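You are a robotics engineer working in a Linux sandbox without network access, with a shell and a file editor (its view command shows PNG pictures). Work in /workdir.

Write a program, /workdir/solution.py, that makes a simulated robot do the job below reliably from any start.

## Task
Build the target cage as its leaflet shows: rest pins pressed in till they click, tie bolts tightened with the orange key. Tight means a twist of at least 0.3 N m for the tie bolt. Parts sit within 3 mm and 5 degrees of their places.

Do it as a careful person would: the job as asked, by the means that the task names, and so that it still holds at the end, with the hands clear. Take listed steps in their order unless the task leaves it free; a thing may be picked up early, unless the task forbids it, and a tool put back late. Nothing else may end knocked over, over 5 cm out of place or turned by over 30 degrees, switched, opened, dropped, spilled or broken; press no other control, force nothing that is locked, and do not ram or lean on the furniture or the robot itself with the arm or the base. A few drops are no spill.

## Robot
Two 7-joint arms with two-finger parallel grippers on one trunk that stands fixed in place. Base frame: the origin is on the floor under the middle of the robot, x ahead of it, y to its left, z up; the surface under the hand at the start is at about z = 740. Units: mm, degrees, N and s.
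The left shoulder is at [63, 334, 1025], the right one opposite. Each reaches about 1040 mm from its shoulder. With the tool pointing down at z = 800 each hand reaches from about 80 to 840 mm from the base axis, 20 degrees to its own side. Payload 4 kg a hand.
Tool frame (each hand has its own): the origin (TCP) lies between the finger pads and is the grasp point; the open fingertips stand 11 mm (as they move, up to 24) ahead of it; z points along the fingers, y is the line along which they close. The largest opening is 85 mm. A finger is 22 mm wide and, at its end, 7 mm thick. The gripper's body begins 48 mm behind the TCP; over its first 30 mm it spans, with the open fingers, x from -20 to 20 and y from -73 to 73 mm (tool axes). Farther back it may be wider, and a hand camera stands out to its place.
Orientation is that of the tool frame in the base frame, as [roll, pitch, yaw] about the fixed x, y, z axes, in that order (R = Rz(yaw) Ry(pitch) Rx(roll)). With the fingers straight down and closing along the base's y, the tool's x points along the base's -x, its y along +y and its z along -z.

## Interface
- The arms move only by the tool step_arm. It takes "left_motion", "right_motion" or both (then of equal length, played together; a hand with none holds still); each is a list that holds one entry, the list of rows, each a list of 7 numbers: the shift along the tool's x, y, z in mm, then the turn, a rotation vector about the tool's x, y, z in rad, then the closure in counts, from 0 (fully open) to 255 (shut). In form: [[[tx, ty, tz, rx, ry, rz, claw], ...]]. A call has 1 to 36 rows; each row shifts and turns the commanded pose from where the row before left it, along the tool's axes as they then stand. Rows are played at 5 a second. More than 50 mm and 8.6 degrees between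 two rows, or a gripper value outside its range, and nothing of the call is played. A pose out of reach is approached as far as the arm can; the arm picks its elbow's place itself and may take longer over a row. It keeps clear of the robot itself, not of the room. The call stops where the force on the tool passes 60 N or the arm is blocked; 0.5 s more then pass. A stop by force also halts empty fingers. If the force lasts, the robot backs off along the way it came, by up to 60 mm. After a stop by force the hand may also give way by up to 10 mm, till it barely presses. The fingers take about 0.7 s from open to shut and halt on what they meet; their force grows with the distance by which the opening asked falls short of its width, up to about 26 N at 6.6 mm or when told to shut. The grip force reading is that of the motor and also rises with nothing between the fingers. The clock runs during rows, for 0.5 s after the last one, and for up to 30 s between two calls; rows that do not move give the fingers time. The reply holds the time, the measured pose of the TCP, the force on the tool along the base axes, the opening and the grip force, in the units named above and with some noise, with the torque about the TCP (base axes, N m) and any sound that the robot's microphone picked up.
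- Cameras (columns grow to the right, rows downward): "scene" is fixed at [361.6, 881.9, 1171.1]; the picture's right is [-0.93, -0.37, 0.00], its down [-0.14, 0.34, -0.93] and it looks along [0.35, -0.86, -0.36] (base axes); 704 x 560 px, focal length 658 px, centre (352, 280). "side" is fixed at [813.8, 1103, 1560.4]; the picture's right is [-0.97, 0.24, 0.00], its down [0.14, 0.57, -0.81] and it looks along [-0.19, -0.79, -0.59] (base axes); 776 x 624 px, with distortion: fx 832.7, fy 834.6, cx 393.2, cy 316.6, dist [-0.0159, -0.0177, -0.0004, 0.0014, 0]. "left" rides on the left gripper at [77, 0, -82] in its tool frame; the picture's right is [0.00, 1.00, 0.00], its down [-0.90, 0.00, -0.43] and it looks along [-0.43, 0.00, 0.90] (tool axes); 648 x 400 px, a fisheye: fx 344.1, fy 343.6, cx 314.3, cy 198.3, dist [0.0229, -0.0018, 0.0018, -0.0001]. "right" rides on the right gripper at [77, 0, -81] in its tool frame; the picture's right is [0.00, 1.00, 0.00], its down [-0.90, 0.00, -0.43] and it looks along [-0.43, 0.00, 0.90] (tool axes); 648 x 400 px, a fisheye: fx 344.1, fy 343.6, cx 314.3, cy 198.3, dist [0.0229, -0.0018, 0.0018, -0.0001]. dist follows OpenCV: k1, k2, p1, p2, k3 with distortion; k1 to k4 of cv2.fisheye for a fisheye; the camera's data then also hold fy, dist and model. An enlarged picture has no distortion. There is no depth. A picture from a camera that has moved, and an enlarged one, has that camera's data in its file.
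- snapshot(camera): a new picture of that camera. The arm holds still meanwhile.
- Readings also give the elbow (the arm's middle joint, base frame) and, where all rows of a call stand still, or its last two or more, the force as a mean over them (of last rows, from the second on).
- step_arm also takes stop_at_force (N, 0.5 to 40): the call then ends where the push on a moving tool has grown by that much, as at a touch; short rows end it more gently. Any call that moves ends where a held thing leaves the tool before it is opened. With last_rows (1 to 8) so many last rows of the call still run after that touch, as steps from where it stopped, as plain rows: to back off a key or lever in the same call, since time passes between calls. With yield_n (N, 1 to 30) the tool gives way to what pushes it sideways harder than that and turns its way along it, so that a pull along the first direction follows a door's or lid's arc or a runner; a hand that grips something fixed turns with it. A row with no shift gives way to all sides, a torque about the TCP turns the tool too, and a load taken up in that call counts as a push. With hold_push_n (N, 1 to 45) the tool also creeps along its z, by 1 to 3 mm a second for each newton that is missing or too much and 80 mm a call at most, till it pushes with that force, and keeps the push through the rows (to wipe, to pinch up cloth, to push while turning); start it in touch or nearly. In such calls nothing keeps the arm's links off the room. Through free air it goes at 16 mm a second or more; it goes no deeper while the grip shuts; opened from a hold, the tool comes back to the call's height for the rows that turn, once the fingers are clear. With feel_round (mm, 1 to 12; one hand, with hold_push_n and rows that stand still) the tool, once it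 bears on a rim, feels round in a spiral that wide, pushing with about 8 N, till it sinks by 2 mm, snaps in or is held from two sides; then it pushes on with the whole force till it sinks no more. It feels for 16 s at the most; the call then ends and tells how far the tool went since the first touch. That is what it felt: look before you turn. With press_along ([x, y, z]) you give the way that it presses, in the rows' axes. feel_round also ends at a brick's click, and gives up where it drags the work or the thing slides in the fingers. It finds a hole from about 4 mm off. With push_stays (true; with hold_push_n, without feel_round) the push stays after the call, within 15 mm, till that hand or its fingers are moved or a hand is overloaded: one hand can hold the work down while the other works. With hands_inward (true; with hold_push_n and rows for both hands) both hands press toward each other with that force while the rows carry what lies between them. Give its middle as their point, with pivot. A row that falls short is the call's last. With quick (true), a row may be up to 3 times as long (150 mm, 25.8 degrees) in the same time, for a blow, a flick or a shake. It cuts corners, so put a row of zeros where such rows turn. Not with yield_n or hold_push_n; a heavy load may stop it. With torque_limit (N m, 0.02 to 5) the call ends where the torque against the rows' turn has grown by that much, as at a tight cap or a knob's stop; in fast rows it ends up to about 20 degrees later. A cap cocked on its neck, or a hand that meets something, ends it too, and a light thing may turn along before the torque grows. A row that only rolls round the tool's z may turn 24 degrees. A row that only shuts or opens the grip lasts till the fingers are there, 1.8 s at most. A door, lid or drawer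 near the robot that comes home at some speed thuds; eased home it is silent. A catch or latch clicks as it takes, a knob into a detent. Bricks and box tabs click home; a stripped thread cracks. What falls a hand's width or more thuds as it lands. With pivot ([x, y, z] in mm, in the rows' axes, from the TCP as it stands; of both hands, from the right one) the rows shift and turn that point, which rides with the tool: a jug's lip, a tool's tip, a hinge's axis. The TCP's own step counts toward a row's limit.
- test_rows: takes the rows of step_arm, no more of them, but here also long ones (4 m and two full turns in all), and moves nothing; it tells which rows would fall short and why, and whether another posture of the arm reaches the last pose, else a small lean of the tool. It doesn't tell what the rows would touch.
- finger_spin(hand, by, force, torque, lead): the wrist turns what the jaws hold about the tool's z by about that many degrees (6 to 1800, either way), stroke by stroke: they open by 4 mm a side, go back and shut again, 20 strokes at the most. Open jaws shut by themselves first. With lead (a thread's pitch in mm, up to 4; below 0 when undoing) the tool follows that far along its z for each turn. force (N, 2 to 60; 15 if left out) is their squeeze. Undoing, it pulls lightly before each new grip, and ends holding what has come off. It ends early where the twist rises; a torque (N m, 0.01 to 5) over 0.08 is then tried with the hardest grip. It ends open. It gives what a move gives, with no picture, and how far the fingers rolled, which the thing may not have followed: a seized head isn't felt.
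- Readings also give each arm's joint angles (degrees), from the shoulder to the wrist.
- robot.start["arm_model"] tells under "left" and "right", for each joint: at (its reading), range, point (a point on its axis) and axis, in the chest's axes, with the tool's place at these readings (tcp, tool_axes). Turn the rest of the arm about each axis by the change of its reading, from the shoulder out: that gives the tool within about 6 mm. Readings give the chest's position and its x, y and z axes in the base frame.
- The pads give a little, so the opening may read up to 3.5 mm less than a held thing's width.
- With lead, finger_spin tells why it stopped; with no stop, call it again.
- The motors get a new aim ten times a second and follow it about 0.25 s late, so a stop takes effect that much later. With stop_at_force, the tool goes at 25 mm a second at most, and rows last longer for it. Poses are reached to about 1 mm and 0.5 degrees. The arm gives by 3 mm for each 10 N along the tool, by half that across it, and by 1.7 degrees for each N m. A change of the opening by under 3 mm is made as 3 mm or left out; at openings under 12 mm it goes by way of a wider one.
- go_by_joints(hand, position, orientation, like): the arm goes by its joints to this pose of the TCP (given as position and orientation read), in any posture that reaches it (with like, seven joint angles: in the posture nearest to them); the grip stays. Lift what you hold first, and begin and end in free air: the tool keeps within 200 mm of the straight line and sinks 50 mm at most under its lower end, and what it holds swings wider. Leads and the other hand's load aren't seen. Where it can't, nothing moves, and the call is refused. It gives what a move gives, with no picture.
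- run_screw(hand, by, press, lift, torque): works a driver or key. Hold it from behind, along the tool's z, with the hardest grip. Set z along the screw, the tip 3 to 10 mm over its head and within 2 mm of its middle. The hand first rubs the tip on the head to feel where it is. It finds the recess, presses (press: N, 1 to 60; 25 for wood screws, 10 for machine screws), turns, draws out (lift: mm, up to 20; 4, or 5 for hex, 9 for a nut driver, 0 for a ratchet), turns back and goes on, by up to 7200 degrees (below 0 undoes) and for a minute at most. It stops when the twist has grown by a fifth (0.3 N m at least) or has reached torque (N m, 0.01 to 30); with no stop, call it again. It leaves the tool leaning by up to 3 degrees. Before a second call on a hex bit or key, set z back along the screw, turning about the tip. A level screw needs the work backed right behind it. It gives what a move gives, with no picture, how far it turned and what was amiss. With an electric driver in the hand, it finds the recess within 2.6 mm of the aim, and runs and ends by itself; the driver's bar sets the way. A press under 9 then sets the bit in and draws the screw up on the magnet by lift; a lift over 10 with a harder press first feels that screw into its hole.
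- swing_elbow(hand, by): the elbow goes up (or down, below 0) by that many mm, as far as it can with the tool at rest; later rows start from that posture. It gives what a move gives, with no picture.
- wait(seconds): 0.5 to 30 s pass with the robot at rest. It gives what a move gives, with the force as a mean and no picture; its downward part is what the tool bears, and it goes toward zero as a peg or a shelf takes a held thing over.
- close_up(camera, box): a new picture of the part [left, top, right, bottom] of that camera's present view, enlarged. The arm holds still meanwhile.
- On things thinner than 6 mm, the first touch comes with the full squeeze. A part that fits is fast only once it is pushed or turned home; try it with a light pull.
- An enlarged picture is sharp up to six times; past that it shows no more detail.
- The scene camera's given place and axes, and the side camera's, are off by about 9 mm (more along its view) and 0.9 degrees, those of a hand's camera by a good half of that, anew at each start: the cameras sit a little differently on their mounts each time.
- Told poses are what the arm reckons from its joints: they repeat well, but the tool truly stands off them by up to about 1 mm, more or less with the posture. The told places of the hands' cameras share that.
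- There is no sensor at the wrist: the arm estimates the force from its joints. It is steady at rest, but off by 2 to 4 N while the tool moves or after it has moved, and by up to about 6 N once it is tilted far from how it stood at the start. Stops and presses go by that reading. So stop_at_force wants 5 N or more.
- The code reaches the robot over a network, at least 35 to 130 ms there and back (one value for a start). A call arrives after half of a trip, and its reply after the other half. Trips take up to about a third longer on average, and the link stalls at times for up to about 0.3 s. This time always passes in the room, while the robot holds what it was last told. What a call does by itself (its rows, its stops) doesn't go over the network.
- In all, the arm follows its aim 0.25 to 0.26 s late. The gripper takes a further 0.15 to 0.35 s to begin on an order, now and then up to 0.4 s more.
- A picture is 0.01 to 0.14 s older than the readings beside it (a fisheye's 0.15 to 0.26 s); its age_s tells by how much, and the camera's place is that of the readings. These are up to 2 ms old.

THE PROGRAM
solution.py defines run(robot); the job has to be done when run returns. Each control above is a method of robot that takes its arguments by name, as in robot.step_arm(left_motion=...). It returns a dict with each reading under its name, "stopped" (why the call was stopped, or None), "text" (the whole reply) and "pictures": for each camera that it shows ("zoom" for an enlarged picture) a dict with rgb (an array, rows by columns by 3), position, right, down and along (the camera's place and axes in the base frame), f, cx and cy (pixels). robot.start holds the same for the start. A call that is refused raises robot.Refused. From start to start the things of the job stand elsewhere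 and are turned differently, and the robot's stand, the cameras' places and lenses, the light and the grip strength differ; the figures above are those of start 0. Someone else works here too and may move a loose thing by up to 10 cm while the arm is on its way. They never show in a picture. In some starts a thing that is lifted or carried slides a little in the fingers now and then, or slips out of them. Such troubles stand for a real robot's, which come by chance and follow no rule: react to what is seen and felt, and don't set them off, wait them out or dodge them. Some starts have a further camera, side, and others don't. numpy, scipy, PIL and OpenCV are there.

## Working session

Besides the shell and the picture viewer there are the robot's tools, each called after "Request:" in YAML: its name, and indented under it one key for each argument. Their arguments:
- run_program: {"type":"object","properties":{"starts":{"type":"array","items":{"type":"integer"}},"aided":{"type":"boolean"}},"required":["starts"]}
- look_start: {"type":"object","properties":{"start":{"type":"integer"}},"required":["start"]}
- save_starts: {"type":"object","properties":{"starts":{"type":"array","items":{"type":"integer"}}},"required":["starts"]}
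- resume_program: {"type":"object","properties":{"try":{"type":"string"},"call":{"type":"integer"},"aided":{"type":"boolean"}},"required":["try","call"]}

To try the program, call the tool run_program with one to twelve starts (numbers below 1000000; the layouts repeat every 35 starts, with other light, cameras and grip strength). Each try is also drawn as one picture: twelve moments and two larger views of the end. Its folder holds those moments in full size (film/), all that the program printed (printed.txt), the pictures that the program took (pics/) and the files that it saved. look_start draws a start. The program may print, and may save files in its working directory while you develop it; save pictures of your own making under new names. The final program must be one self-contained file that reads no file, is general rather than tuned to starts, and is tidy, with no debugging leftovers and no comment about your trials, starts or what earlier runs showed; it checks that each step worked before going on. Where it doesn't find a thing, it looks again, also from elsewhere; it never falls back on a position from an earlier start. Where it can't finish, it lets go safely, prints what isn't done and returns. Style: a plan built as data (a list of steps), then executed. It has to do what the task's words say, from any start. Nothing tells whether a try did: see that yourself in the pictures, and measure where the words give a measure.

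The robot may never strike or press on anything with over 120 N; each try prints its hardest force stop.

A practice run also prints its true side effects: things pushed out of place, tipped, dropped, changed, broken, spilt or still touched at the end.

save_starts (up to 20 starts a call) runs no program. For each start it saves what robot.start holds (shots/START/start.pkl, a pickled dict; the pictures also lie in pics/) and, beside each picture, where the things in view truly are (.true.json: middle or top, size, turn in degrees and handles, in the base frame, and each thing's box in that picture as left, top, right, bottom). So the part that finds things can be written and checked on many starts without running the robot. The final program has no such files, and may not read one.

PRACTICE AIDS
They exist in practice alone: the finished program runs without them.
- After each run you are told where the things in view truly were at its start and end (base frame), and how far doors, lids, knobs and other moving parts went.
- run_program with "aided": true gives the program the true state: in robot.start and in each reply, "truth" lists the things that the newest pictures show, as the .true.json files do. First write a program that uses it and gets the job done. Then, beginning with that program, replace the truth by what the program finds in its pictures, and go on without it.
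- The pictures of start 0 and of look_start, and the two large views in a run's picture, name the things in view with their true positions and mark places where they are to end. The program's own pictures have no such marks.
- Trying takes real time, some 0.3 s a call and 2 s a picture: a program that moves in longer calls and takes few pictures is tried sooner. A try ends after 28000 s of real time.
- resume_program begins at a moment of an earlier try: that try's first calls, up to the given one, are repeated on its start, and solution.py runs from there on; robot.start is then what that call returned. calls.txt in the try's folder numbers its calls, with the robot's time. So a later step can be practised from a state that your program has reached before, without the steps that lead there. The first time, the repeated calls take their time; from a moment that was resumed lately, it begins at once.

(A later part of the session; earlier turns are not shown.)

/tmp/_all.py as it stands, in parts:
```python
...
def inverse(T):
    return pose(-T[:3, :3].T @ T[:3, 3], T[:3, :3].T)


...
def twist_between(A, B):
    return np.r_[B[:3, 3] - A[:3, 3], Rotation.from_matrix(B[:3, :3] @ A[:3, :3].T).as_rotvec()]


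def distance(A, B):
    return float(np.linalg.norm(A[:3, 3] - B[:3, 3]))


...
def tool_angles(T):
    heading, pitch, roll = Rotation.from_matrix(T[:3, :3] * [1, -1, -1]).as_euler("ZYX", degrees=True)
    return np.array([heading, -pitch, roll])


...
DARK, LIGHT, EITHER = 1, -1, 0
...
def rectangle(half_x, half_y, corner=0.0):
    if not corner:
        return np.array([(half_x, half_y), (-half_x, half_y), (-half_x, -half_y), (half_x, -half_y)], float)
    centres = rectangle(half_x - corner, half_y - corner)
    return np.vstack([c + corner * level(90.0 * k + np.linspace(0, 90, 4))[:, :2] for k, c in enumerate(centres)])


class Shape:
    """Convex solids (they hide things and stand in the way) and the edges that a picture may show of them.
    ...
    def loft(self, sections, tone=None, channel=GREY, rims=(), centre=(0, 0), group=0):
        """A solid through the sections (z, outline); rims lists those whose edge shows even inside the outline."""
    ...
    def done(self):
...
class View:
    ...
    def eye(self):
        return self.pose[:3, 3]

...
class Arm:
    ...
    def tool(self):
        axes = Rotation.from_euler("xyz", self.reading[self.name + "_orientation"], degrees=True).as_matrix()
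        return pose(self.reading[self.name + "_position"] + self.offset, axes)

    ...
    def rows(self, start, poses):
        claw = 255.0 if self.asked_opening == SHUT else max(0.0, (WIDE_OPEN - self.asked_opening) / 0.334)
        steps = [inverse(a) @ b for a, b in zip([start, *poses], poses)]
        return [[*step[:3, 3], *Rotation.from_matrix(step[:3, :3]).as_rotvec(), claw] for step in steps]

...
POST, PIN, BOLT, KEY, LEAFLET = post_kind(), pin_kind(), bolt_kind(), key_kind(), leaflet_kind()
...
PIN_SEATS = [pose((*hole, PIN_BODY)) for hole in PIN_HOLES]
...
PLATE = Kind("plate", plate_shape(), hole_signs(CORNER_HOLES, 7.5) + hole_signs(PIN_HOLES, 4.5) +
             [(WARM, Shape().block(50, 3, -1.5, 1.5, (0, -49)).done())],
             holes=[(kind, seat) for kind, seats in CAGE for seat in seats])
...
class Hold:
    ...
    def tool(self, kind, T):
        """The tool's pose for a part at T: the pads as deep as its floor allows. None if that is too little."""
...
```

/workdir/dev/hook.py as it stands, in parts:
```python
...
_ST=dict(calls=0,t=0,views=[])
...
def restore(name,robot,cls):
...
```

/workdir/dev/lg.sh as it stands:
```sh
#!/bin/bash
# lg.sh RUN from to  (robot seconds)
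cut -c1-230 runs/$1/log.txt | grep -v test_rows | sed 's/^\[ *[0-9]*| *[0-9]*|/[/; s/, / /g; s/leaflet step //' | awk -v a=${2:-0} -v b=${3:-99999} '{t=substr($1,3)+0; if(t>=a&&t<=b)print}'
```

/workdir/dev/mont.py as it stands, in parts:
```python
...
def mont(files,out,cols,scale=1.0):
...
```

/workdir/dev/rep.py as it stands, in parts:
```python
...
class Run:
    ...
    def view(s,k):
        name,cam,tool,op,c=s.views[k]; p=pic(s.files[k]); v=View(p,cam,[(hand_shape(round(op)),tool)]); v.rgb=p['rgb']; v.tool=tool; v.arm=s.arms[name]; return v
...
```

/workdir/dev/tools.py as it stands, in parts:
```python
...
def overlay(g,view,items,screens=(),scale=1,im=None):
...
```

View /workdir/v/a.png

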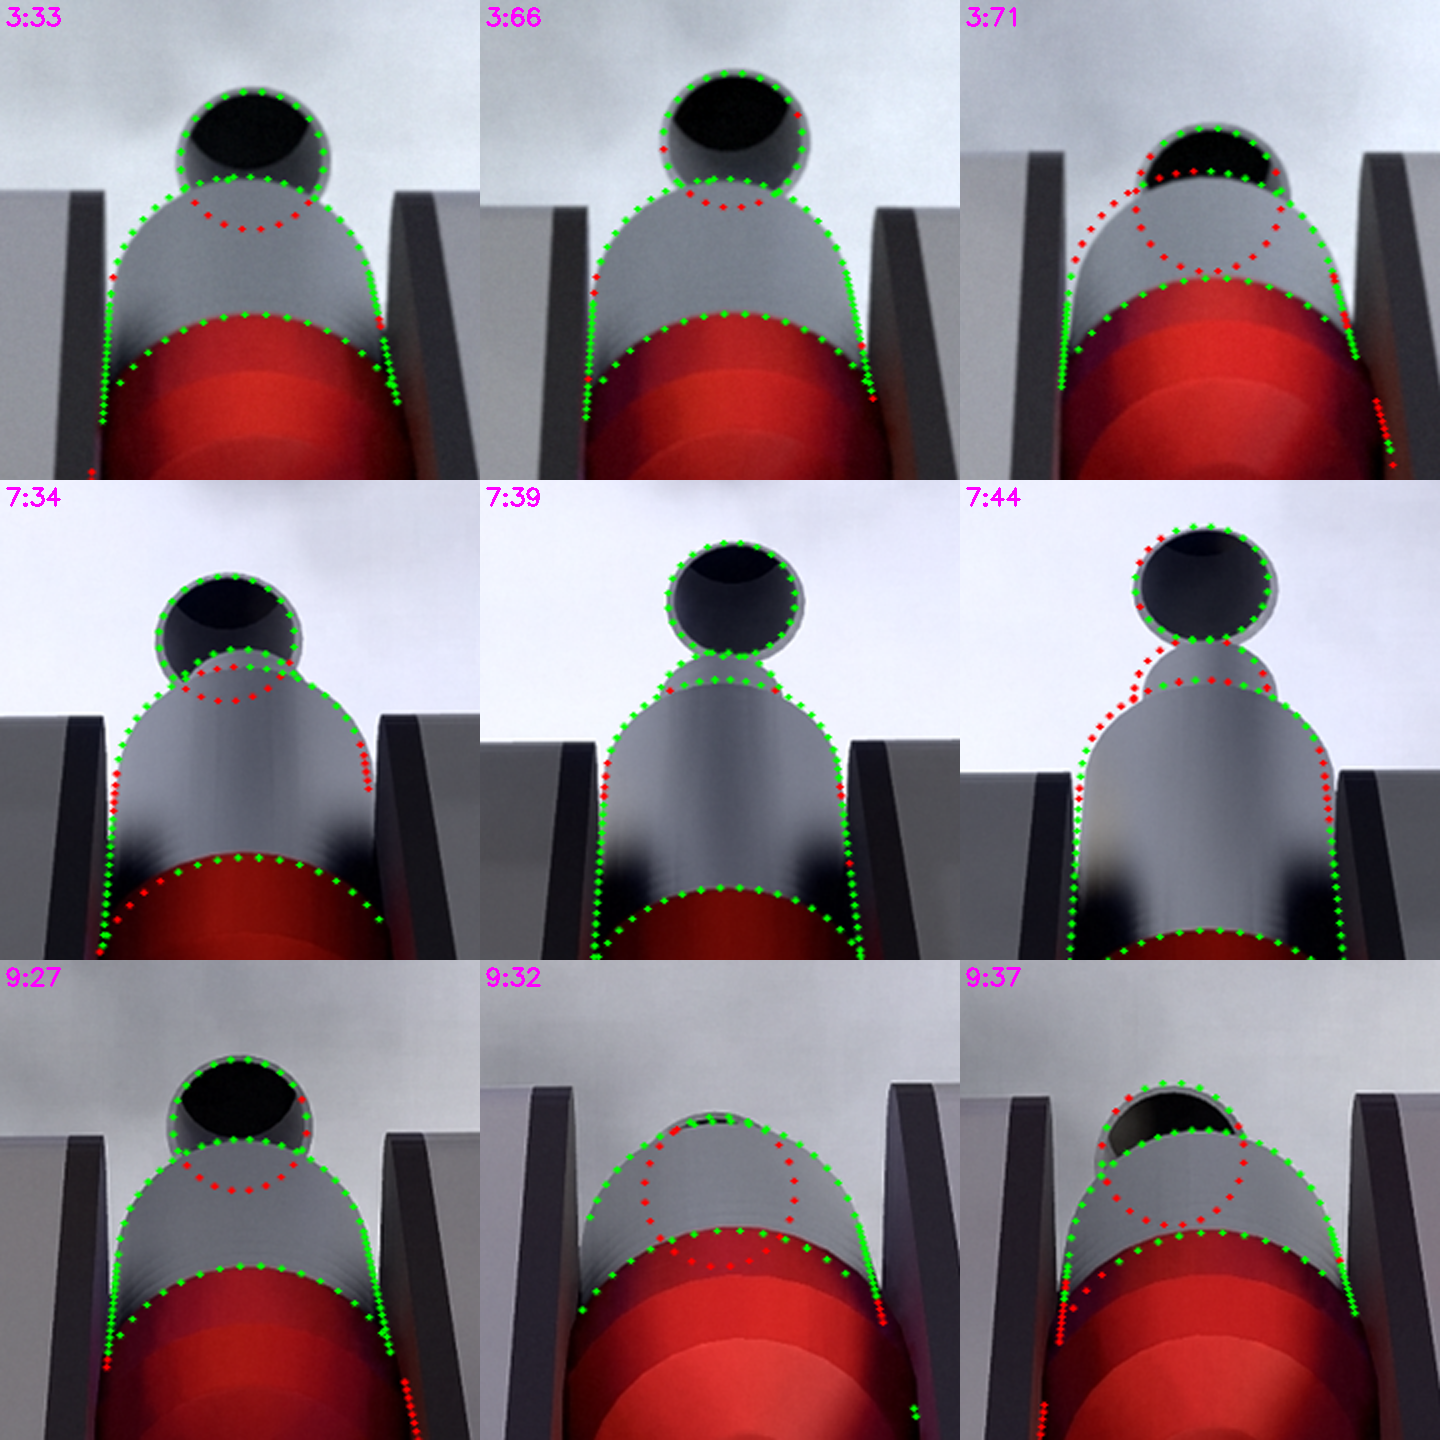

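```bash
cd /workdir; dev/lg.sh 021_start3 165 250 | cut -c1-170; dev/lg.sh 021_start3 492 2000 | cut -c1-150 | grep -v "holder plate [01].[09]" | head -60
```

```text
[t180|c95|v22] seat right [-0.1 0.2 0.3] [0.03 0.03 -0.14] plate [694.1 62.5 754.1] -85.1 0.09 off [0.0 0.0 0.0] [0.5 0.8 0.2]
[t198|c106|v25] seat left [-0.4 0.1 -0.1] [0.02 0.06 0.03] plate [693.9 62.3 754.6] -85.2 0.04 off [0.7 -1.4 0.6] [0.4 0.5 0.5]
[t198|c106|v25] STEP 2: the rest pin at 0 16 on the plate
[t204|c110|v26] take post left 25.0 0.94 176 [-1.16 -0.6 0.31 -0.05 -0.29 0.04] | err [1.0 -0.2 0.4] -90.0 63
[t210|c113|v26] grip 25.2 [-0.61 -0.12 -0.05]
[t216|c117|v27] load post 0.87 141 [-0.71 0.76 -0.58 0.06 0.33 -0.03] | err [1.2 -0.8 0.6] -15.0 90
[t216|c117|v27] TROUBLE the post can't be brought to its place as it sits in the fingers
[t242|c136|v31] check post [668.36 198.73 769.79] 0.68 1.07
[t242|c136|v31] review 4 False {}
[t242|c136|v31] STEP 2: the rest pin at 0 16 on the plate
[t492|c346|v74] inspect rest pin 0.84 56 [1.23 -1.25 -0.0 -0.72 -0.94 -0.4]
[t492|c346|v74] STEP 3: the post at -80 36 on the plate
[t496|c350|v75] take post left 15.0 0.97 186 [-1.38 0.8 -0.12 0.12 -0.09 55.76] | err [1.0 0.5 -0.3] -88.0 0
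[t496|c350|v75] STEP 3: the post at -80 36 on the plate
[t500|c354|v76] take post left 15.0 0.97 164 [0.59 0.11 -0.04 0.1 -0.07 -0.22] | err [1.6 0.6 -0.4] -88.0 0
[t506|c357|v76] grip 22.0 [-0.66 -0.16 0.01]
[t510|c361|v77] load post 0.93 135 [-0.81 0.03 -0.26 0.04 -0.21 -0.01] | err [1.7 0.3 -0.1] -84.0 0
[t510|c362|v78] holder plate 0.77 406 [-0.07 -0.09 -0.13] -83.65 0.04 | err [1.3 1.0 -0.1] -84.0 0
[t514|c364|v78] lower (0 0) 7.0 6.3 6.3 [-0.47 -0.1] [-0.6 0.2 0.9] 
[t517|c366|v78] lower (1.2 0) 7.0 7.0 7.0 [0.53 0.08] [0.9 -0.8 0.3] 
[t520|c368|v78] lower (-1.2 0) 7.0 6.9 6.9 [-0.37 0.52] [1.4 -0.2 1.6] 
[t523|c370|v78] lower (0 1.2) 7.0 6.9 6.9 [-0.45 0.1] [-0.8 0.7 1.5] 
[t526|c372|v78] lower (0 -1.2) 7.0 5.5 5.5 [-0.29 -0.3] [0.2 0.6 0.7] 
[t529|c375|v79] load post 0.94 138 [-0.14 -0.01 -0.07 0.03 -0.08 -0.0] | err [1.8 -0.1 -0.2] -84.0 0
[t529|c376|v80] holder plate 0.78 391 [0.17 -0.17 -0.09] -83.64 0.02 | err [1.5 0.8 -0.0] -84.0 0
[t532|c378|v80] lower (0 0) 7.0 5.73 5.73 [-0.95 -1.2] [0.4 1.3 1.0] 
[t535|c380|v80] lower (1.2 0) 7.0 6.83 6.83 [0.95 -0.42] [1.7 0.3 1.6] 
[t539|c382|v80] lower (-1.2 0) 7.0 -0.17 -0.17 [-0.05 -1.08] [-0.2 -1.5 1.6] 
[t543|c387|v82] holder plate 0.75 411 [0.24 0.09 -0.09] -83.7 0.02 | err [1.7 0.9 -0.0] -84.0 0
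[t543|c387|v82] inspect post 0.97 165 [0.03 0.24 -0.02 0.08 -0.13 -0.02] | err [1.7 0.6 0.5] -84.0 0
[t543|c387|v82] STEP 3: the post at 80 36 on the plate
[t548|c391|v83] take post left -10.0 0.86 153 [-1.7 -0.47 0.11 -0.75 0.07 -0.26] | err [-0.1 -0.5 0.3] -32.0 64
[t554|c394|v83] grip 25.2 [0.12 1.11 0.27]
[t562|c398|v84] load post 0.99 111 [-0.68 0.14 -0.29 -0.1 -0.24 -0.15] | err [0.8 0.2 0.7] 157.0 1
[t562|c399|v85] TROUBLE the plate is not where it was
[t567|c402|v86] load post 0.98 124 [-0.24 -0.04 0.12 0.02 -0.11 -0.02] | err [1.7 0.0 0.8] 120.0 1
[t567|c403|v87] holder post stand 1.0 81 [-0.04 -2.15 0.11] 0.05 0.02
[t570|c405|v87] lower (0 0) 7.0 8.72 8.72 [0.07 0.23] [2.4 0.6 -0.5] 
[t573|c407|v87] lower (1.2 0) 7.0 8.82 8.82 [-0.03 -0.07] [3.6 0.1 -1.1] 
[t576|c409|v87] lower (-1.2 0) 7.0 8.82 8.82 [0.16 0.73] [2.5 -0.8 -1.2] 
[t578|c411|v87] lower (0 1.2) 7.0 8.72 8.72 [0.27 0.13] [2.8 -0.7 -1.4] 
[t583|c414|v87] lower (0 -1.2) 7.0 1.72 1.72 [0.07 0.42] [0.8 1.0 11.5] 
[t587|c419|v89] holder post stand 1.0 48 [0.0 -0.1 0.04] 0.18 0.02
[t587|c419|v89] inspect post 0.91 93 [0.33 0.38 0.35 -0.83 -0.36 0.29] | err [1.9 -0.3 -0.9] 120.0 0
[t598|c431|v93] review 4 False {}
[t598|c431|v93] STEP 3: the post at 80 36 on the plate
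[t603|c435|v94] take post left 25.0 0.92 93 [-1.03 -0.09 0.17 0.06 -0.12 -6.31] | err [1.7 -0.1 -0.1] 34.0 0
[t609|c438|v94] grip 22.0 [-0.42 0.2 -0.0]
[t613|c442|v95] load post 0.99 97 [-0.57 -0.03 -0.27 0.05 -0.12 -0.03] | err [1.5 0.1 1.0] 36.0 0
[t617|c445|v96] lower (0 0) 7.0 7.43 7.43 [0.28 -0.13] [0.1 0.1 0.7] 
[t620|c447|v96] lower (1.2 0) 7.0 7.33 7.33 [0.58 -0.15] [1.1 0.3 0.8] 
[t623|c449|v96] lower (-1.2 0) 7.0 5.53 5.53 [-1.12 -0.71] [0.5 0.1 -0.1] 
[t626|c451|v96] lower (0 1.2) 7.0 7.23 7.23 [0.3 0.07] [0.5 0.8 0.4] 
[t629|c453|v96] lower (0 -1.2) 7.0 7.43 7.43 [-0.14 0.47] [1.4 0.0 1.0] 
[t632|c456|v97] load post 0.99 97 [-0.04 0.03 0.03 0.03 0.01 -0.03] | err [1.7 0.5 0.2] 37.0 0
[t635|c459|v98] lower (0 0) 7.0 7.25 7.25 [0.2 -0.16] [0.1 0.4 2.1] 
[t638|c461|v98] lower (1.2 0) 7.0 7.25 7.25 [0.49 0.42] [1.6 0.8 0.5] 
[t641|c463|v98] lower (-1.2 0) 7.0 7.15 7.15 [0.1 0.36] [-0.4 0.6 1.6] 
[t644|c465|v98] lower (0 1.2) 7.0 7.55 7.55 [0.32 -0.16] [0.8 1.5 0.5] 
[t648|c467|v98] lower (0 -1.2) 7.0 7.35 7.35 [-0.63 0.44] [-0.1 0.8 1.0] 
[t650|c470|v99] load post 0.99 97 [-0.02 -0.03 0.05 0.01 -0.0 -0.03] | err [1.1 0.1 0.5] 37.0 0
[t653|c473|v100] lower (0 0) 7.0 7.38 7.38 [0.72 -0.01] [-0.5 0.0 1.1] 
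[t656|c475|v100] lower (1.2 0) 7.0 7.18 7.18 [0.42 -0.53] [0.3 0.3 1.5] 
[t659|c477|v100] lower (-1.2 0) 7.0 6.68 6.68 [-0.28 -0.49] [-1.0 -0.1 1.0] 
[t662|c479|v100] lower (0 1.2) 7.0 7.18 7.18 [-0.26 -0.21] [-0.9 -0.2 -0.3] 
[t665|c481|v100] lower (0 -1.2) 7.0 7.28 7.28 [0.4 -0.01] [0.1 0.7 1.1] 
[t667|c482|v100] TROUBLE the post does not go into its place
[t671|c485|v101] load post 0.95 92 [-0.04 0.15 -0.02 -0.13 0.08 -0.07] | err [1.6 -0.3 0.5] -30.0 0
[t671|c486|v102] holder post stand 0.96 237 [0.04 -0.77 0.21] 0.14 0.03
[t674|c489|v103] load post 0.98 96 [-0.1 -0.06 0.05 0.1 -0.12 0.02] | err [1.5 -0.3 0.6] 0.0 0
```

```bash
cd /workdir; ls runs/021_start3 | grep -v "^ck"; sed -n 360,366p runs/021_start3/calls.txt | cut -c1-300; cd dev; cat > t33.py <<'E'
from rep import *
from rep import _ST
r=Run('021_start3')
for k in (77,78,79,80,95,97):
    v=r.view(k); print(k,v.tool[:3,3].round(2),tool_angles(v.tool).round(2),(inverse(v.tool)@v.pose)[:3,3].round(2), r.files[k][-20:])
for a in r.L.arms: print(a.name,a.offset,a.told_mount[:3,3],twist_between(a.told_mount,a.mount)*(1,1,1,57.3,57.3,57.3))
fits={(n,k):(name,T) for n,k,name,T in _ST['fits']}
ims=[]
for k in (77,95):
    v=r.view(k); nm,P=fits[k,'load']; T=fits[k+1,'holder'][1]
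    ims.append(overlay(v,[(PLATE.shape,T),(POST.shape,P)]))
    v=r.view(k+1); ims.append(overlay(v,[(PLATE.shape,T),(POST.shape,P)]+[(PIN.shape,T@s) for s in PIN_SEATS]))
mont(ims,'/workdir/v/a.png',2,1)
E
python3 t33.py
```

```text
bench.pkl
calls.txt
film
film.png
log.txt
pics
printed.txt
solution.py
360 509.9 s close_up
361 510.0 s close_up
362 511.5 s step_arm
363 513.6 s step_arm
364 514.8 s step_arm
365 516.7 s step_arm
366 517.8 s step_arm
77 [714.9  155.52 820.47] [-23.84  15.04   0.17] [ 79.37  -4.2  -86.03] t3/pics/399_zoom.png
78 [714.79 155.53 820.48] [-23.84  15.04   0.18] [ 79.37  -4.2  -86.03] t3/pics/400_zoom.png
79 [716.08 154.21 820.4 ] [-23.77  15.34  -0.1 ] [ 79.37  -4.2  -86.03] t3/pics/413_zoom.png
80 [715.98 154.21 820.4 ] [-23.77  15.33  -0.1 ] [ 79.37  -4.2  -86.03] t3/pics/414_zoom.png
95 [730.45  -2.74 819.88] [-23.97  25.28   0.15] [ 79.37  -4.27 -86.03] t3/pics/483_zoom.png
97 [732.68  -4.4  819.11] [-23.6   25.23   0.15] [ 79.37  -4.27 -86.03] t3/pics/498_zoom.png
right [0. 0. 0.] [ 75.7   0.  -81.6] [ 2.69  0.33  2.95  0.09  0.34 -0.16]
left [ 0.82 -1.23  0.09] [ 76.3   0.5 -81.2] [ 3.07 -4.81 -4.83 -0.01  0.09 -0.14]
```

View /workdir/v/a.png

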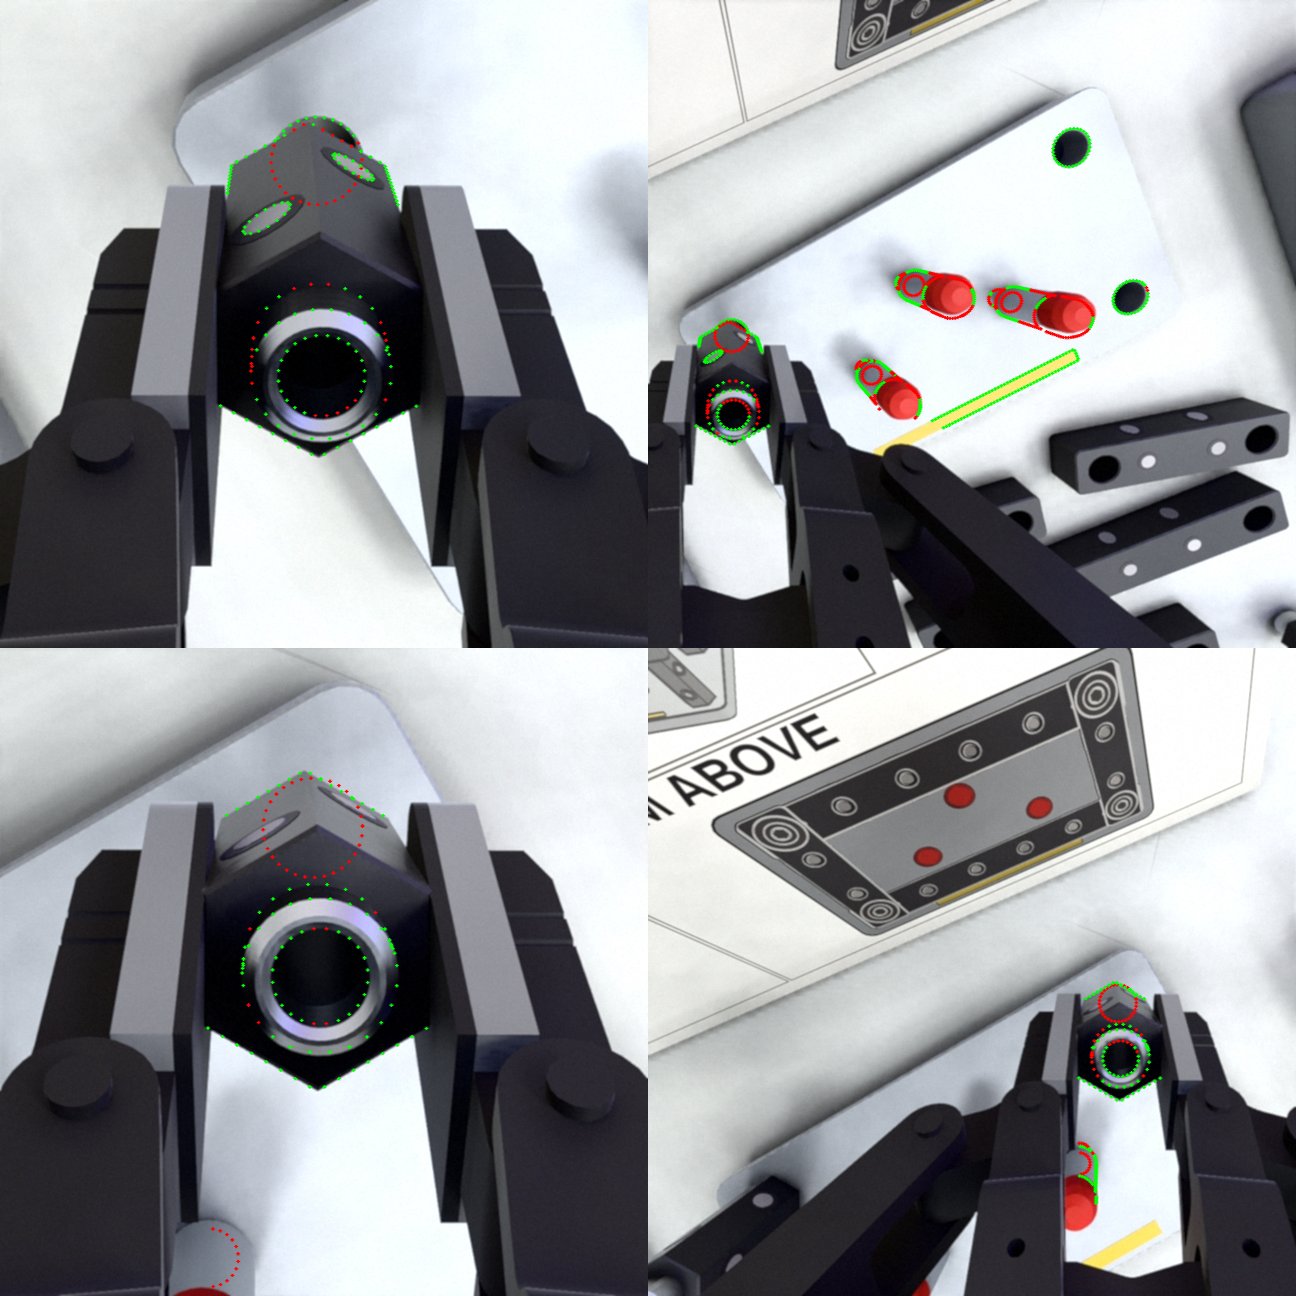

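```bash
cd /workdir; for s in 7 9 12 24 33; do echo "== $s"; dev/lg.sh 021_start$s 100 2000 | awk '/STEP 3/{on=1} on' | awk '/ load /{printf "\n%s %s %s m%s: ",$1,$3,$4,$5} / lower /{ if($5+0==0 && $5!="0.0") s=$6; printf "%s/%s>%s ",$5,$6,$7} /holder/{printf "(h %s %s) ",$4,$5} /TROUBLE/{printf "\n%s",$0}' | cut -c1-200; echo; done
```

```text
== 7

[t357|c212|v49] post 0.92 m133: (h 1.0 267) 7.0/6.8>6.8 7.0/7.6>7.6 7.0/7.6>7.6 7.0/7.7>7.7 7.0/0.7>0.7 (h 0.98 205) 
[t391|c239|v54] post 0.85 m120: (h 0.99 272) 7.0/7.57>7.57 7.0/7.67>7.67 7.0/7.77>7.77 7.0/7.47>7.47 7.0/7.17>7.17 
[t409|c253|v56] post 0.88 m125: (h 0.99 248) 7.0/7.84>7.84 7.0/7.94>7.94 7.0/7.64>7.64 7.0/8.04>8.04 7.0/7.64>7.64 
[t427|c267|v58] post 0.89 m127: (h 0.99 248) 7.0/7.83>7.83 7.0/7.83>7.83 7.0/7.83>7.83 7.0/7.83>7.83 7.0/6.93>6.93 
[t444|c279|v59] TROUBLE the post does not go into its place
[t447|c282|v60] post 0.89 m125: (h stand 1.0) 23.64/25.44>25.44 23.64/25.44>25.44 23.64/25.34>25.34 23.64/25.44>25.44 23.64/25.24>25.24 
[t464|c296|v62] post 0.88 m124: (h stand 1.0) 23.64/25.35>25.35 23.64/25.15>25.15 23.64/25.35>25.35 23.64/25.35>25.35 23.64/25.25>25.25 
[t481|c310|v64] post 0.91 m129: (h stand 1.0) 23.64/25.23>25.23 23.64/25.23>25.23 23.64/25.13>25.13 23.64/25.23>25.23 23.64/25.23>25.23 
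[t501|c325|v66] post 0.95 m138: 0.0/2.99>2.99 
[t534|c354|v73] post 0.87 m128: (h 0.99 176) 7.0/7.49>7.49 7.0/7.39>7.39 7.0/7.69>7.69 7.0/7.79>7.79 7.0/0.69>0.69 (h 0.74 219) 
[t566|c380|v77] TROUBLE the right arm did not get through: stopped in row 4 (right hand): the held thing left the tool; the commanded pose is now the measured one
[t598|c402|v82] post 0.92 m132: (h 0.98 714) 7.0/7.63>7.63 7.0/7.73>7.73 7.0/7.63>7.63 7.0/7.63>7.63 7.0/6.03>6.03 
[t615|c416|v84] post 0.92 m132: (h 0.98 702) 7.0/8.02>8.02 7.0/7.52>7.52 7.0/7.62>7.62 7.0/7.62>7.62 7.0/0.72>0.72 (h 0.86 653) 
[t650|c447|v90] post 0.92 m138: (h 1.0 401) 7.0/0.56>0.56 (h 0.99 570) 
[t670|c466|v95] long bar m0.97: (h 0.97 998) 7.0/0.27>0.27 (h 0.96 915) 
[t690|c485|v100] long bar m0.94: (h 0.97 907) 7.0/6.68>6.68 7.0/5.68>5.68 7.0/0.58>0.58 (h 0.96 1000) 
[t717|c508|v105] post 0.9 m96: (h 0.95 315) 7.0/7.74>7.74 7.0/7.84>7.84 7.0/7.84>7.84 7.0/7.64>7.64 7.0/0.84>0.84 (h 0.91 473) 
[t751|c535|v110] post 0.46 m44: (h 0.95 324) 7.0/5.21>5.21 7.0/5.51>5.51 7.0/5.41>5.41 7.0/5.41>5.41 7.0/-1.79>-1.79 (h 0.96 438) 
[t789|c562|v115] post 0.88 m77: (h 0.9 732) 7.0/7.34>7.34 7.0/7.44>7.44 7.0/7.44>7.44 7.0/7.44>7.44 7.0/0.64>0.64 (h 0.91 689) 
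[t828|c592|v120] post 0.83 m112: (h 0.92 916) 7.0/3.36>3.26 (h 0.93 905) 
[t852|c612|v125] short bar m0.92: (h 0.95 1236) 7.0/-0.12>-0.12 (h 0.96 1182) 
[t873|c631|v130] short bar m0.89: (h 0.93 1317) 7.0/-0.15>-0.15 (h 0.92 1208) 
[t894|c650|v135] tie bolt m0.79: (h 0.87 383) 127.5/118.77>118.37 127.5/127.37>127.37 127.5/127.67>127.67 127.5/127.57>127.57 127.5/127.47>127.47 
[t916|c665|v137] tie bolt m0.94: (h 0.93 516) 
[t919|c668|v139] tie bolt m0.89: (h 0.97 255) 127.5/127.08>127.08 127.5/126.98>126.98 127.5/126.98>126.98 127.5/118.18>117.98 127.5/118.38>-0.02 (h 0.97 404) 
[t969|c698|v144] tie bolt m0.82: (h 0.91 1179) 127.5/0.15>0.15 (h 0.92 1117) 
[t998|c718|v149] tie bolt m0.76: (h 0.88 969) 127.5/0.04>0.04 (h 0.9 818) 
[t1038|c741|v154] tie bolt m0.88: (h 0.86 1263) 127.5/0.84>0.84 (h 0.87 901) 
[t1068|c761|v159] key 0.87 m90: (h 0.91 1838) 
[t1128|c768|v161] key 0.91 m102: (h 0.91 1814) 
[t1210|c775|v163] key 0.9 m98: (h 0.91 1744) 
[t1278|c782|v165] key 0.87 m92: (h 0.92 1766) 
[t1340|c789|v167] key 0.87 m91: (h 0.92 1778) 
[t1412|c796|v169] key 0.89 m93: (h 0.92 1748) 
[t1484|c803|v171] key 0.87 m92: (h 0.92 1758) 
[t1557|c810|v173] key 0.88 m94: (h 0.91 1758) 
[t1616|c817|v175] key 0.87 m92: (h 0.94 409) 26.0/27.99>27.99 26.0/27.59>27.59 26.0/27.79>27.79 26.0/28.09>28.09 26.0/27.99>27.99 
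[t1632|c831|v177] key 0.87 m93: (h 0.95 412) 26.0/27.78>27.78 26.0/27.88>27.88 26.0/28.08>28.08 26.0/27.98>27.98 26.0/27.88>27.88 
[t1648|c845|v179] key 0.86 m91: (h 0.97 426) 26.0/28.02>28.02 26.0/2.02>1.82 (h 0.92 323) 
[t1661|c856|v182] TROUBLE the key is not where it was put
[t1697|c877|v187] TROUBLE the key is not where it was
[t1732|c898|v192] TROUBLE the key is not where it was

== 9

[t281|c173|v41] TROUBLE the post is not where it was
[t323|c190|v46] TROUBLE the post is not where it was
[t359|c207|v51] TROUBLE the post is not where it was
[t396|c224|v56] TROUBLE the post is not where it was
[t433|c241|v61] TROUBLE the post is not where it was

== 12

[t258|c158|v37] post 0.85 m129: (h 1.0 278) 7.0/7.29>7.29 7.0/0.29>0.29 (h 0.98 223) 
[t286|c179|v42] post 0.95 m102: (h 0.0 0) 
[t286|c180|v43] TROUBLE the plate is not where it was
[t291|c183|v44] post 0.95 m102: (h stand 1.0) 7.0/2.25>2.15 (h stand 1.0) 
[t332|c215|v53] post 0.89 m133: (h 1.0 241) 7.0/7.37>7.37 7.0/7.67>7.67 7.0/7.47>7.47 7.0/0.27>0.27 (h 0.98 256) 
[t366|c240|v58] post 0.81 m121: (h 0.99 747) 7.0/7.1>7.1 7.0/6.4>6.4 7.0/6.9>6.9 7.0/-0.0>-0.0 (h 0.99 688) 
[t400|c265|v63] post 0.87 m132: (h 0.97 738) 7.0/0.01>0.01 (h 0.99 702) 
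[t424|c284|v68] long bar m0.99: (h 0.98 1159) 7.0/7.02>7.02 7.0/0.02>0.02 (h 0.98 1214) 
[t449|c305|v73] long bar m0.86: (h 0.94 976) 7.0/6.75>6.75 7.0/6.65>6.65 7.0/6.85>6.85 7.0/-0.25>-0.25 (h 0.92 1027) 
[t481|c330|v78] post 0.73 m99: (h 0.95 470) 7.0/0.19>0.19 (h 0.95 727) 
[t507|c349|v83] post 0.86 m120: (h 0.94 477) 7.0/2.09>1.99 (h 0.96 789) 
[t532|c369|v88] post 0.77 m105: (h 0.91 1035) 7.0/0.62>0.62 (h 0.92 961) 
[t555|c388|v93] post 0.82 m123: (h 0.9 1079) 7.0/-0.65>-0.65 (h 0.91 1002) 
[t579|c407|v98] short bar m0.88: (h 0.96 1447) 7.0/-0.1>-0.1 (h 0.97 1411) 
[t600|c426|v103] short bar m0.94: (h 0.94 1392) 7.0/1.75>1.55 (h 0.95 1353) 
[t625|c446|v108] tie bolt m0.67: (h 0.84 827) 127.5/0.78>0.78 (h 0.88 656) 
[t656|c466|v113] tie bolt m0.73: (h 0.94 1531) 127.5/120.04>119.34 127.5/128.24>128.24 127.5/127.94>127.94 127.5/128.04>128.04 127.5/127.64>127.64 
[t678|c481|v115] tie bolt m0.87: (h 0.94 1615) 
[t681|c484|v117] tie bolt m0.78: (h 0.93 1303) 127.5/-3.91>-3.91 (h 0.92 1077) 
[t712|c504|v122] tie bolt m0.91: (h 0.89 1467) 127.5/-0.05>-0.05 (h 0.88 800) 
[t747|c524|v127] tie bolt m0.94: (h 0.89 1009) 127.5/0.99>0.99 (h 0.92 846) 
[t782|c544|v132] key 0.85 m92: (h 0.84 1769) 
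[t853|c551|v134] key 0.84 m89: (h 0.85 1811) 
[t919|c558|v136] key 0.85 m96: (h 0.84 1732) 
[t972|c565|v138] key 0.93 m96: (h 0.94 1795) 
[t1052|c572|v140] key 0.95 m99: (h 0.94 1766) 
[t1112|c579|v142] key 0.91 m93: (h 0.91 1857) 
[t1179|c586|v144] key 0.9 m93: (h 0.91 1871) 
[t1231|c593|v146] key 0.86 m88: (h 0.95 1161) 
[t1298|c600|v148] key 0.85 m94: (h 0.96 1170) 
[t1353|c607|v150] key 0.8 m87: (h 0.92 409) 26.0/1.57>1.57 (h 0.9 333) 

== 24

[t412|c268|v65] post 0.93 m88: (h 0.66 35) 7.0/5.43>5.43 7.0/5.63>5.63 7.0/0.03>0.03 (h 0.9 135) 
[t432|c284|v69] TROUBLE the post is not where it was
[t484|c308|v75] post 0.98 m138: (h 0.0 0) 
[t484|c309|v76] TROUBLE the plate is not where it was

== 33

[t666|c406|v80] post 0.92 m81: (h 0.97 69) 7.0/7.05>7.05 7.0/7.15>7.15 7.0/7.25>7.25 7.0/5.55>5.55 7.0/6.95>6.95 
[t685|c420|v82] post 0.96 m86: (h 0.93 57) 7.0/7.3>7.3 7.0/7.4>7.4 7.0/7.4>7.4 7.0/0.2>0.2 (h 0.95 116) 
[t716|c445|v87] post 0.99 m88: (h 0.65 26) 7.0/7.37>7.37 7.0/7.37>7.37 7.0/7.17>7.17 7.0/6.47>6.47 7.0/7.47>7.47 
[t734|c459|v89] post 0.99 m88: (h 0.58 25) 7.0/7.63>7.63 7.0/7.73>7.73 7.0/0.63>0.63 (h 0.78 71) 
[t762|c482|v94] post 0.93 m84: (h 0.9 601) 7.0/6.95>6.95 7.0/7.15>7.15 7.0/6.65>6.65 7.0/-0.05>-0.05 (h 0.89 567) 
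[t792|c507|v99] post 0.87 m82: (h 0.9 790) 7.0/8.06>8.06 7.0/7.96>7.96 7.0/8.16>8.16 7.0/1.26>1.26 (h 0.86 882) 
[t831|c535|v104] long bar m0.98: (h 0.82 837) 7.0/-0.25>-0.25 (h 0.83 848) 
[t850|c554|v109] long bar m0.98: (h 0.9 793) 7.0/-0.22>-0.22 (h 0.9 863) 
[t871|c573|v114] post 0.79 m118: (h 0.87 1156) 7.0/-0.13>-0.13 (h 0.9 1095) 
[t900|c592|v119] post 0.79 m124: (h 0.86 280) 7.0/0.3>0.3 (h 0.86 217) 
[t921|c611|v124] post 0.79 m114: (h 0.88 1138) 7.0/-1.18>-1.18 (h 0.88 1039) 
[t943|c630|v129] post 0.82 m112: (h 0.8 937) 7.0/6.32>6.32 7.0/7.12>7.12 7.0/0.12>0.12 (h 0.84 895) 
[t969|c652|v133] TROUBLE the left arm did not get through: stopped in row 4 (left hand): the held thing left the tool; the commanded pose is now the measured one
[t1004|c677|v139] short bar m0.73: (h 0.93 1249) 7.0/2.68>1.18 (h 0.94 1126) 
[t1028|c697|v144] short bar m0.91: (h 0.88 1164) 7.0/-0.02>-0.02 (h 0.89 1093) 
[t1045|c713|v148] TROUBLE the tie bolt does not come away: stopped in row 6 (left hand): the held thing left the tool; the commanded pose is now the measured one
```

```bash
cd /workdir/dev; cat > t34.py <<'E'
from rep import *
from rep import _ST
for s in (3,7,12,33,1,9):
    d=f'/workdir/runs/021_start{s}'
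    cks=sorted(glob.glob(d+'/ck*.pkl'),key=lambda f:int(f.split('ck')[-1][:-4]))
    for f in cks[1:12:3]:
        L=restore(f,None,Fitter); name,cam,tool,op,c=_ST['views'][-1]
        a=next(a for a in L.arms if a.name==name)
        e=inverse(a.tool)@tool
        print(s,name,c,_ST['calls'],e[:3,3].round(2),(twist_between(np.eye(4),e)[3:]*57.3).round(2),a.told_mount[:3,3].round(2))
E
python3 t34.py
```

```text
3 left 136 136 [ 1.08 -0.48  0.28] [0.04 0.11 0.05] [ 76.3   0.5 -81.2]
3 left 206 206 [ 0.91 -1.17  0.39] [0.13 0.07 0.03] [ 76.3   0.5 -81.2]
3 left 248 248 [ 0.69 -1.2   0.26] [0.08 0.06 0.12] [ 76.3   0.5 -81.2]
3 left 290 290 [ 0.59 -1.07  0.06] [0.14 0.05 0.08] [ 76.3   0.5 -81.2]
7 right 128 128 [ 0.81 -1.62  0.89] [ 0.04  0.19 -0.01] [ 77.36   0.91 -81.33]
7 right 196 196 [ 1.13 -0.84  0.32] [-0.04  0.2  -0.  ] [ 77.36   0.91 -81.33]
7 right 370 370 [ 0.56 -1.86  0.42] [0.08 0.21 0.08] [ 77.36   0.91 -81.33]
7 right 436 436 [ 0.89 -1.7   0.75] [-0.01  0.15  0.05] [ 77.36   0.91 -81.33]
12 right 84 84 [-1.52  1.31  0.47] [0.06 0.03 0.07] [ 77.5  -1.2 -81.6]
12 right 147 147 [-1.19  1.66  0.56] [0.09 0.11 0.09] [ 77.5  -1.2 -81.6]
12 right 229 229 [-0.    1.67  0.16] [ 0.07 -0.03  0.05] [ 77.5  -1.2 -81.6]
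12 right 294 294 [-1.55  1.42  0.3 ] [-0.    0.05  0.03] [ 77.5  -1.2 -81.6]
33 right 157 157 [-0.25  1.89 -0.61] [ 0.05 -0.08 -0.09] [ 76.5  -1.1 -81.5]
33 right 229 229 [ 0.01  2.41 -0.01] [-0.07 -0.03 -0.07] [ 76.5  -1.1 -81.5]
33 right 395 395 [ 0.18  2.71 -0.24] [-0.15 -0.03 -0.05] [ 76.5  -1.1 -81.5]
33 right 496 496 [ 0.28  2.23 -0.25] [-0.06  0.05 -0.09] [ 76.5  -1.1 -81.5]
1 left 118 118 [-0.9  -0.1   0.03] [ 0.07 -0.04  0.04] [ 77.42   0.36 -81.17]
1 left 184 184 [-1.41 -0.48 -0.39] [ 0.03 -0.03 -0.01] [ 77.42   0.36 -81.17]
1 left 260 260 [-1.41 -0.4  -0.52] [ 0.02 -0.04  0.04] [ 77.42   0.36 -81.17]
9 left 125 125 [0.82 0.64 0.3 ] [ 0.06 -0.2   0.01] [ 76.4  -0.4 -81.4]
9 left 186 186 [ 0.07  0.59 -0.13] [ 0.14 -0.17  0.05] [ 76.4  -0.4 -81.4]
9 left 237 237 [ 0.09  0.4  -0.2 ] [ 0.22 -0.14  0.05] [ 76.4  -0.4 -81.4]
```

```bash
cd /workdir/dev; cat > t35.py <<'E'
from rep import *
from rep import _ST
for s in (3,7,12,33,9):
    d=f'/workdir/runs/021_start{s}'
    cks=sorted(glob.glob(d+'/ck*.pkl'),key=lambda f:int(f.split('ck')[-1][:-4])); rows={}
    for f in cks:
        L=restore(f,None,Fitter); name,cam,tool,op,c=_ST['views'][-1]
        a=next(a for a in L.arms if a.name==name)
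        if c-_ST['calls']==0 and distance(a.tool,tool)<5: rows.setdefault(name,[]).append((a.tool,(tool@a.told_mount)))
    for name,r in rows.items():
        if len(r)<6: continue
        A=np.vstack([np.c_[T[:3,:3],np.eye(3)] for T,C in r]); y=np.concatenate([C[:3,3]-T[:3,3]-T[:3,:3]@(77,0,-81.5) for T,C in r])
        x=np.linalg.lstsq(np.vstack([A,.2*np.eye(6)[:3]]),np.r_[y,0,0,0],rcond=None)[0]; res=(y-A@x).reshape(-1,3)
        print(s,name,len(r),'mount',x[:3].round(2),'base',x[3:].round(2),'res',res.std(0).round(2),np.abs(res).max(0).round(2))
        if s==7:
            for (T,C),e in zip(r[::2],y.reshape(-1,3)[::2]): print('   ',T[:3,3].round(0),tool_angles(T).round(0),e.round(2))
E
python3 t35.py; python3 - <<'E'
import json,glob
f=sorted(glob.glob('/workdir/runs/021_start3/pics/399_zoom.json'))[0]; print(open(f).read())
E
```

```text
3 left 17 mount [-0.1   0.06  0.04] base [ 0.3   0.39 -0.2 ] res [0.13 0.11 0.2 ] [0.23 0.25 0.64]
7 right 20 mount [ 0.31 -0.05  0.24] base [-0.13  0.96 -0.02] res [0.14 0.13 0.15] [0.3  0.3  0.37]
    [585. -78. 842.] [116.  20.   0.] [-0.04  1.18  0.07]
    [581. -38. 825.] [76.  5.  0.] [-0.04  1.23 -0.16]
    [552.  -2. 826.] [90. -5.  0.] [ 0.01  1.18 -0.32]
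    [592.  88. 930.] [83. 35. -0.] [-0.22  1.47  0.17]
    [427. 180. 942.] [123.  35.  -0.] [-0.44  1.05  0.07]
    [403. 224. 837.] [61. 10.  0.] [-0.1   1.36 -0.52]
    [599. -37. 859.] [90. 10. -0.] [-0.44  1.34 -0.17]
    [ 597. -115.  906.] [-30.  20.   0.] [ 0.28  0.92 -0.02]
    [ 524. -113.  906.] [-30.  26.  -0.] [ 0.18  0.65 -0.06]
    [ 446. -267.  943.] [80. 35. -0.] [-0.06  1.52 -0.03]
7 left 6 mount [ 0.1  -0.25 -0.32] base [-0.62 -0.07 -0.75] res [0.04 0.15 0.09] [0.08 0.23 0.18]
    [527.  45. 905.] [-30.  11.   0.] [-0.47 -0.1  -0.37]
    [564.  45. 917.] [ 0. 10.  0.] [-0.58  0.14 -0.23]
    [597.  47. 942.] [-30.  23.   0.] [-0.52  0.08 -0.44]
12 right 22 mount [-0.07 -0.09  0.11] base [-0.68 -0.9   0.01] res [0.16 0.14 0.12] [0.35 0.39 0.27]
33 left 10 mount [-0.42  0.08  0.42] base [0.54 0.04 0.18] res [0.29 0.21 0.11] [0.78 0.44 0.18]
33 right 11 mount [-0.21  0.1   0.33] base [ 0.42 -1.08  0.42] res [0.12 0.13 0.16] [0.26 0.21 0.36]
9 left 8 mount [ 0.11 -0.09 -0.19] base [ 0.28 -0.48 -0.73] res [0.07 0.12 0.22] [0.12 0.25 0.36]
{"position": [761.9, 134.8, 918.6], "right": [-0.4024, -0.9155, -0.002], "down": [-0.9004, 0.3953, 0.1819], "along": [-0.1657, 0.075, -0.9833], "f": 1072.8, "cx": 281.2, "cy": 42.5, "age_s": 0.193}
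```

```bash
cd /workdir/dev; cat > t36.py <<'E'
from rep import *
import sys
from rep import _ST,_KINDS
ims=[]
o=rectangle(100,55,8); sh=Shape(2.).loft([(-14,o),(0,o)],EITHER,rims=(1,)).done()
for spec in sys.argv[1:]:
    name,ks=spec.split(':'); r=Run(name)
    for k in map(int,ks.split(',')):
        v=r.view(k)
        T=next((T for n,kk,_,T in _ST['fits'] if n in(k,k+1) and kk=='holder'))
        im=overlay(v,[(sh,T)])
        cv2.putText(im,name[9:]+':'+str(k),(5,25),0,.8,(255,0,255),2); ims.append(cv2.resize(im,(648,648*im.shape[0]//im.shape[1])))
mont(ims,'/workdir/v/a.png',3,.8)
E
python3 t36.py 021_start3:77,84,85 021_start12:42,43,37 021_start24:75,76 021_start7:49
```

```text
(no output)
```

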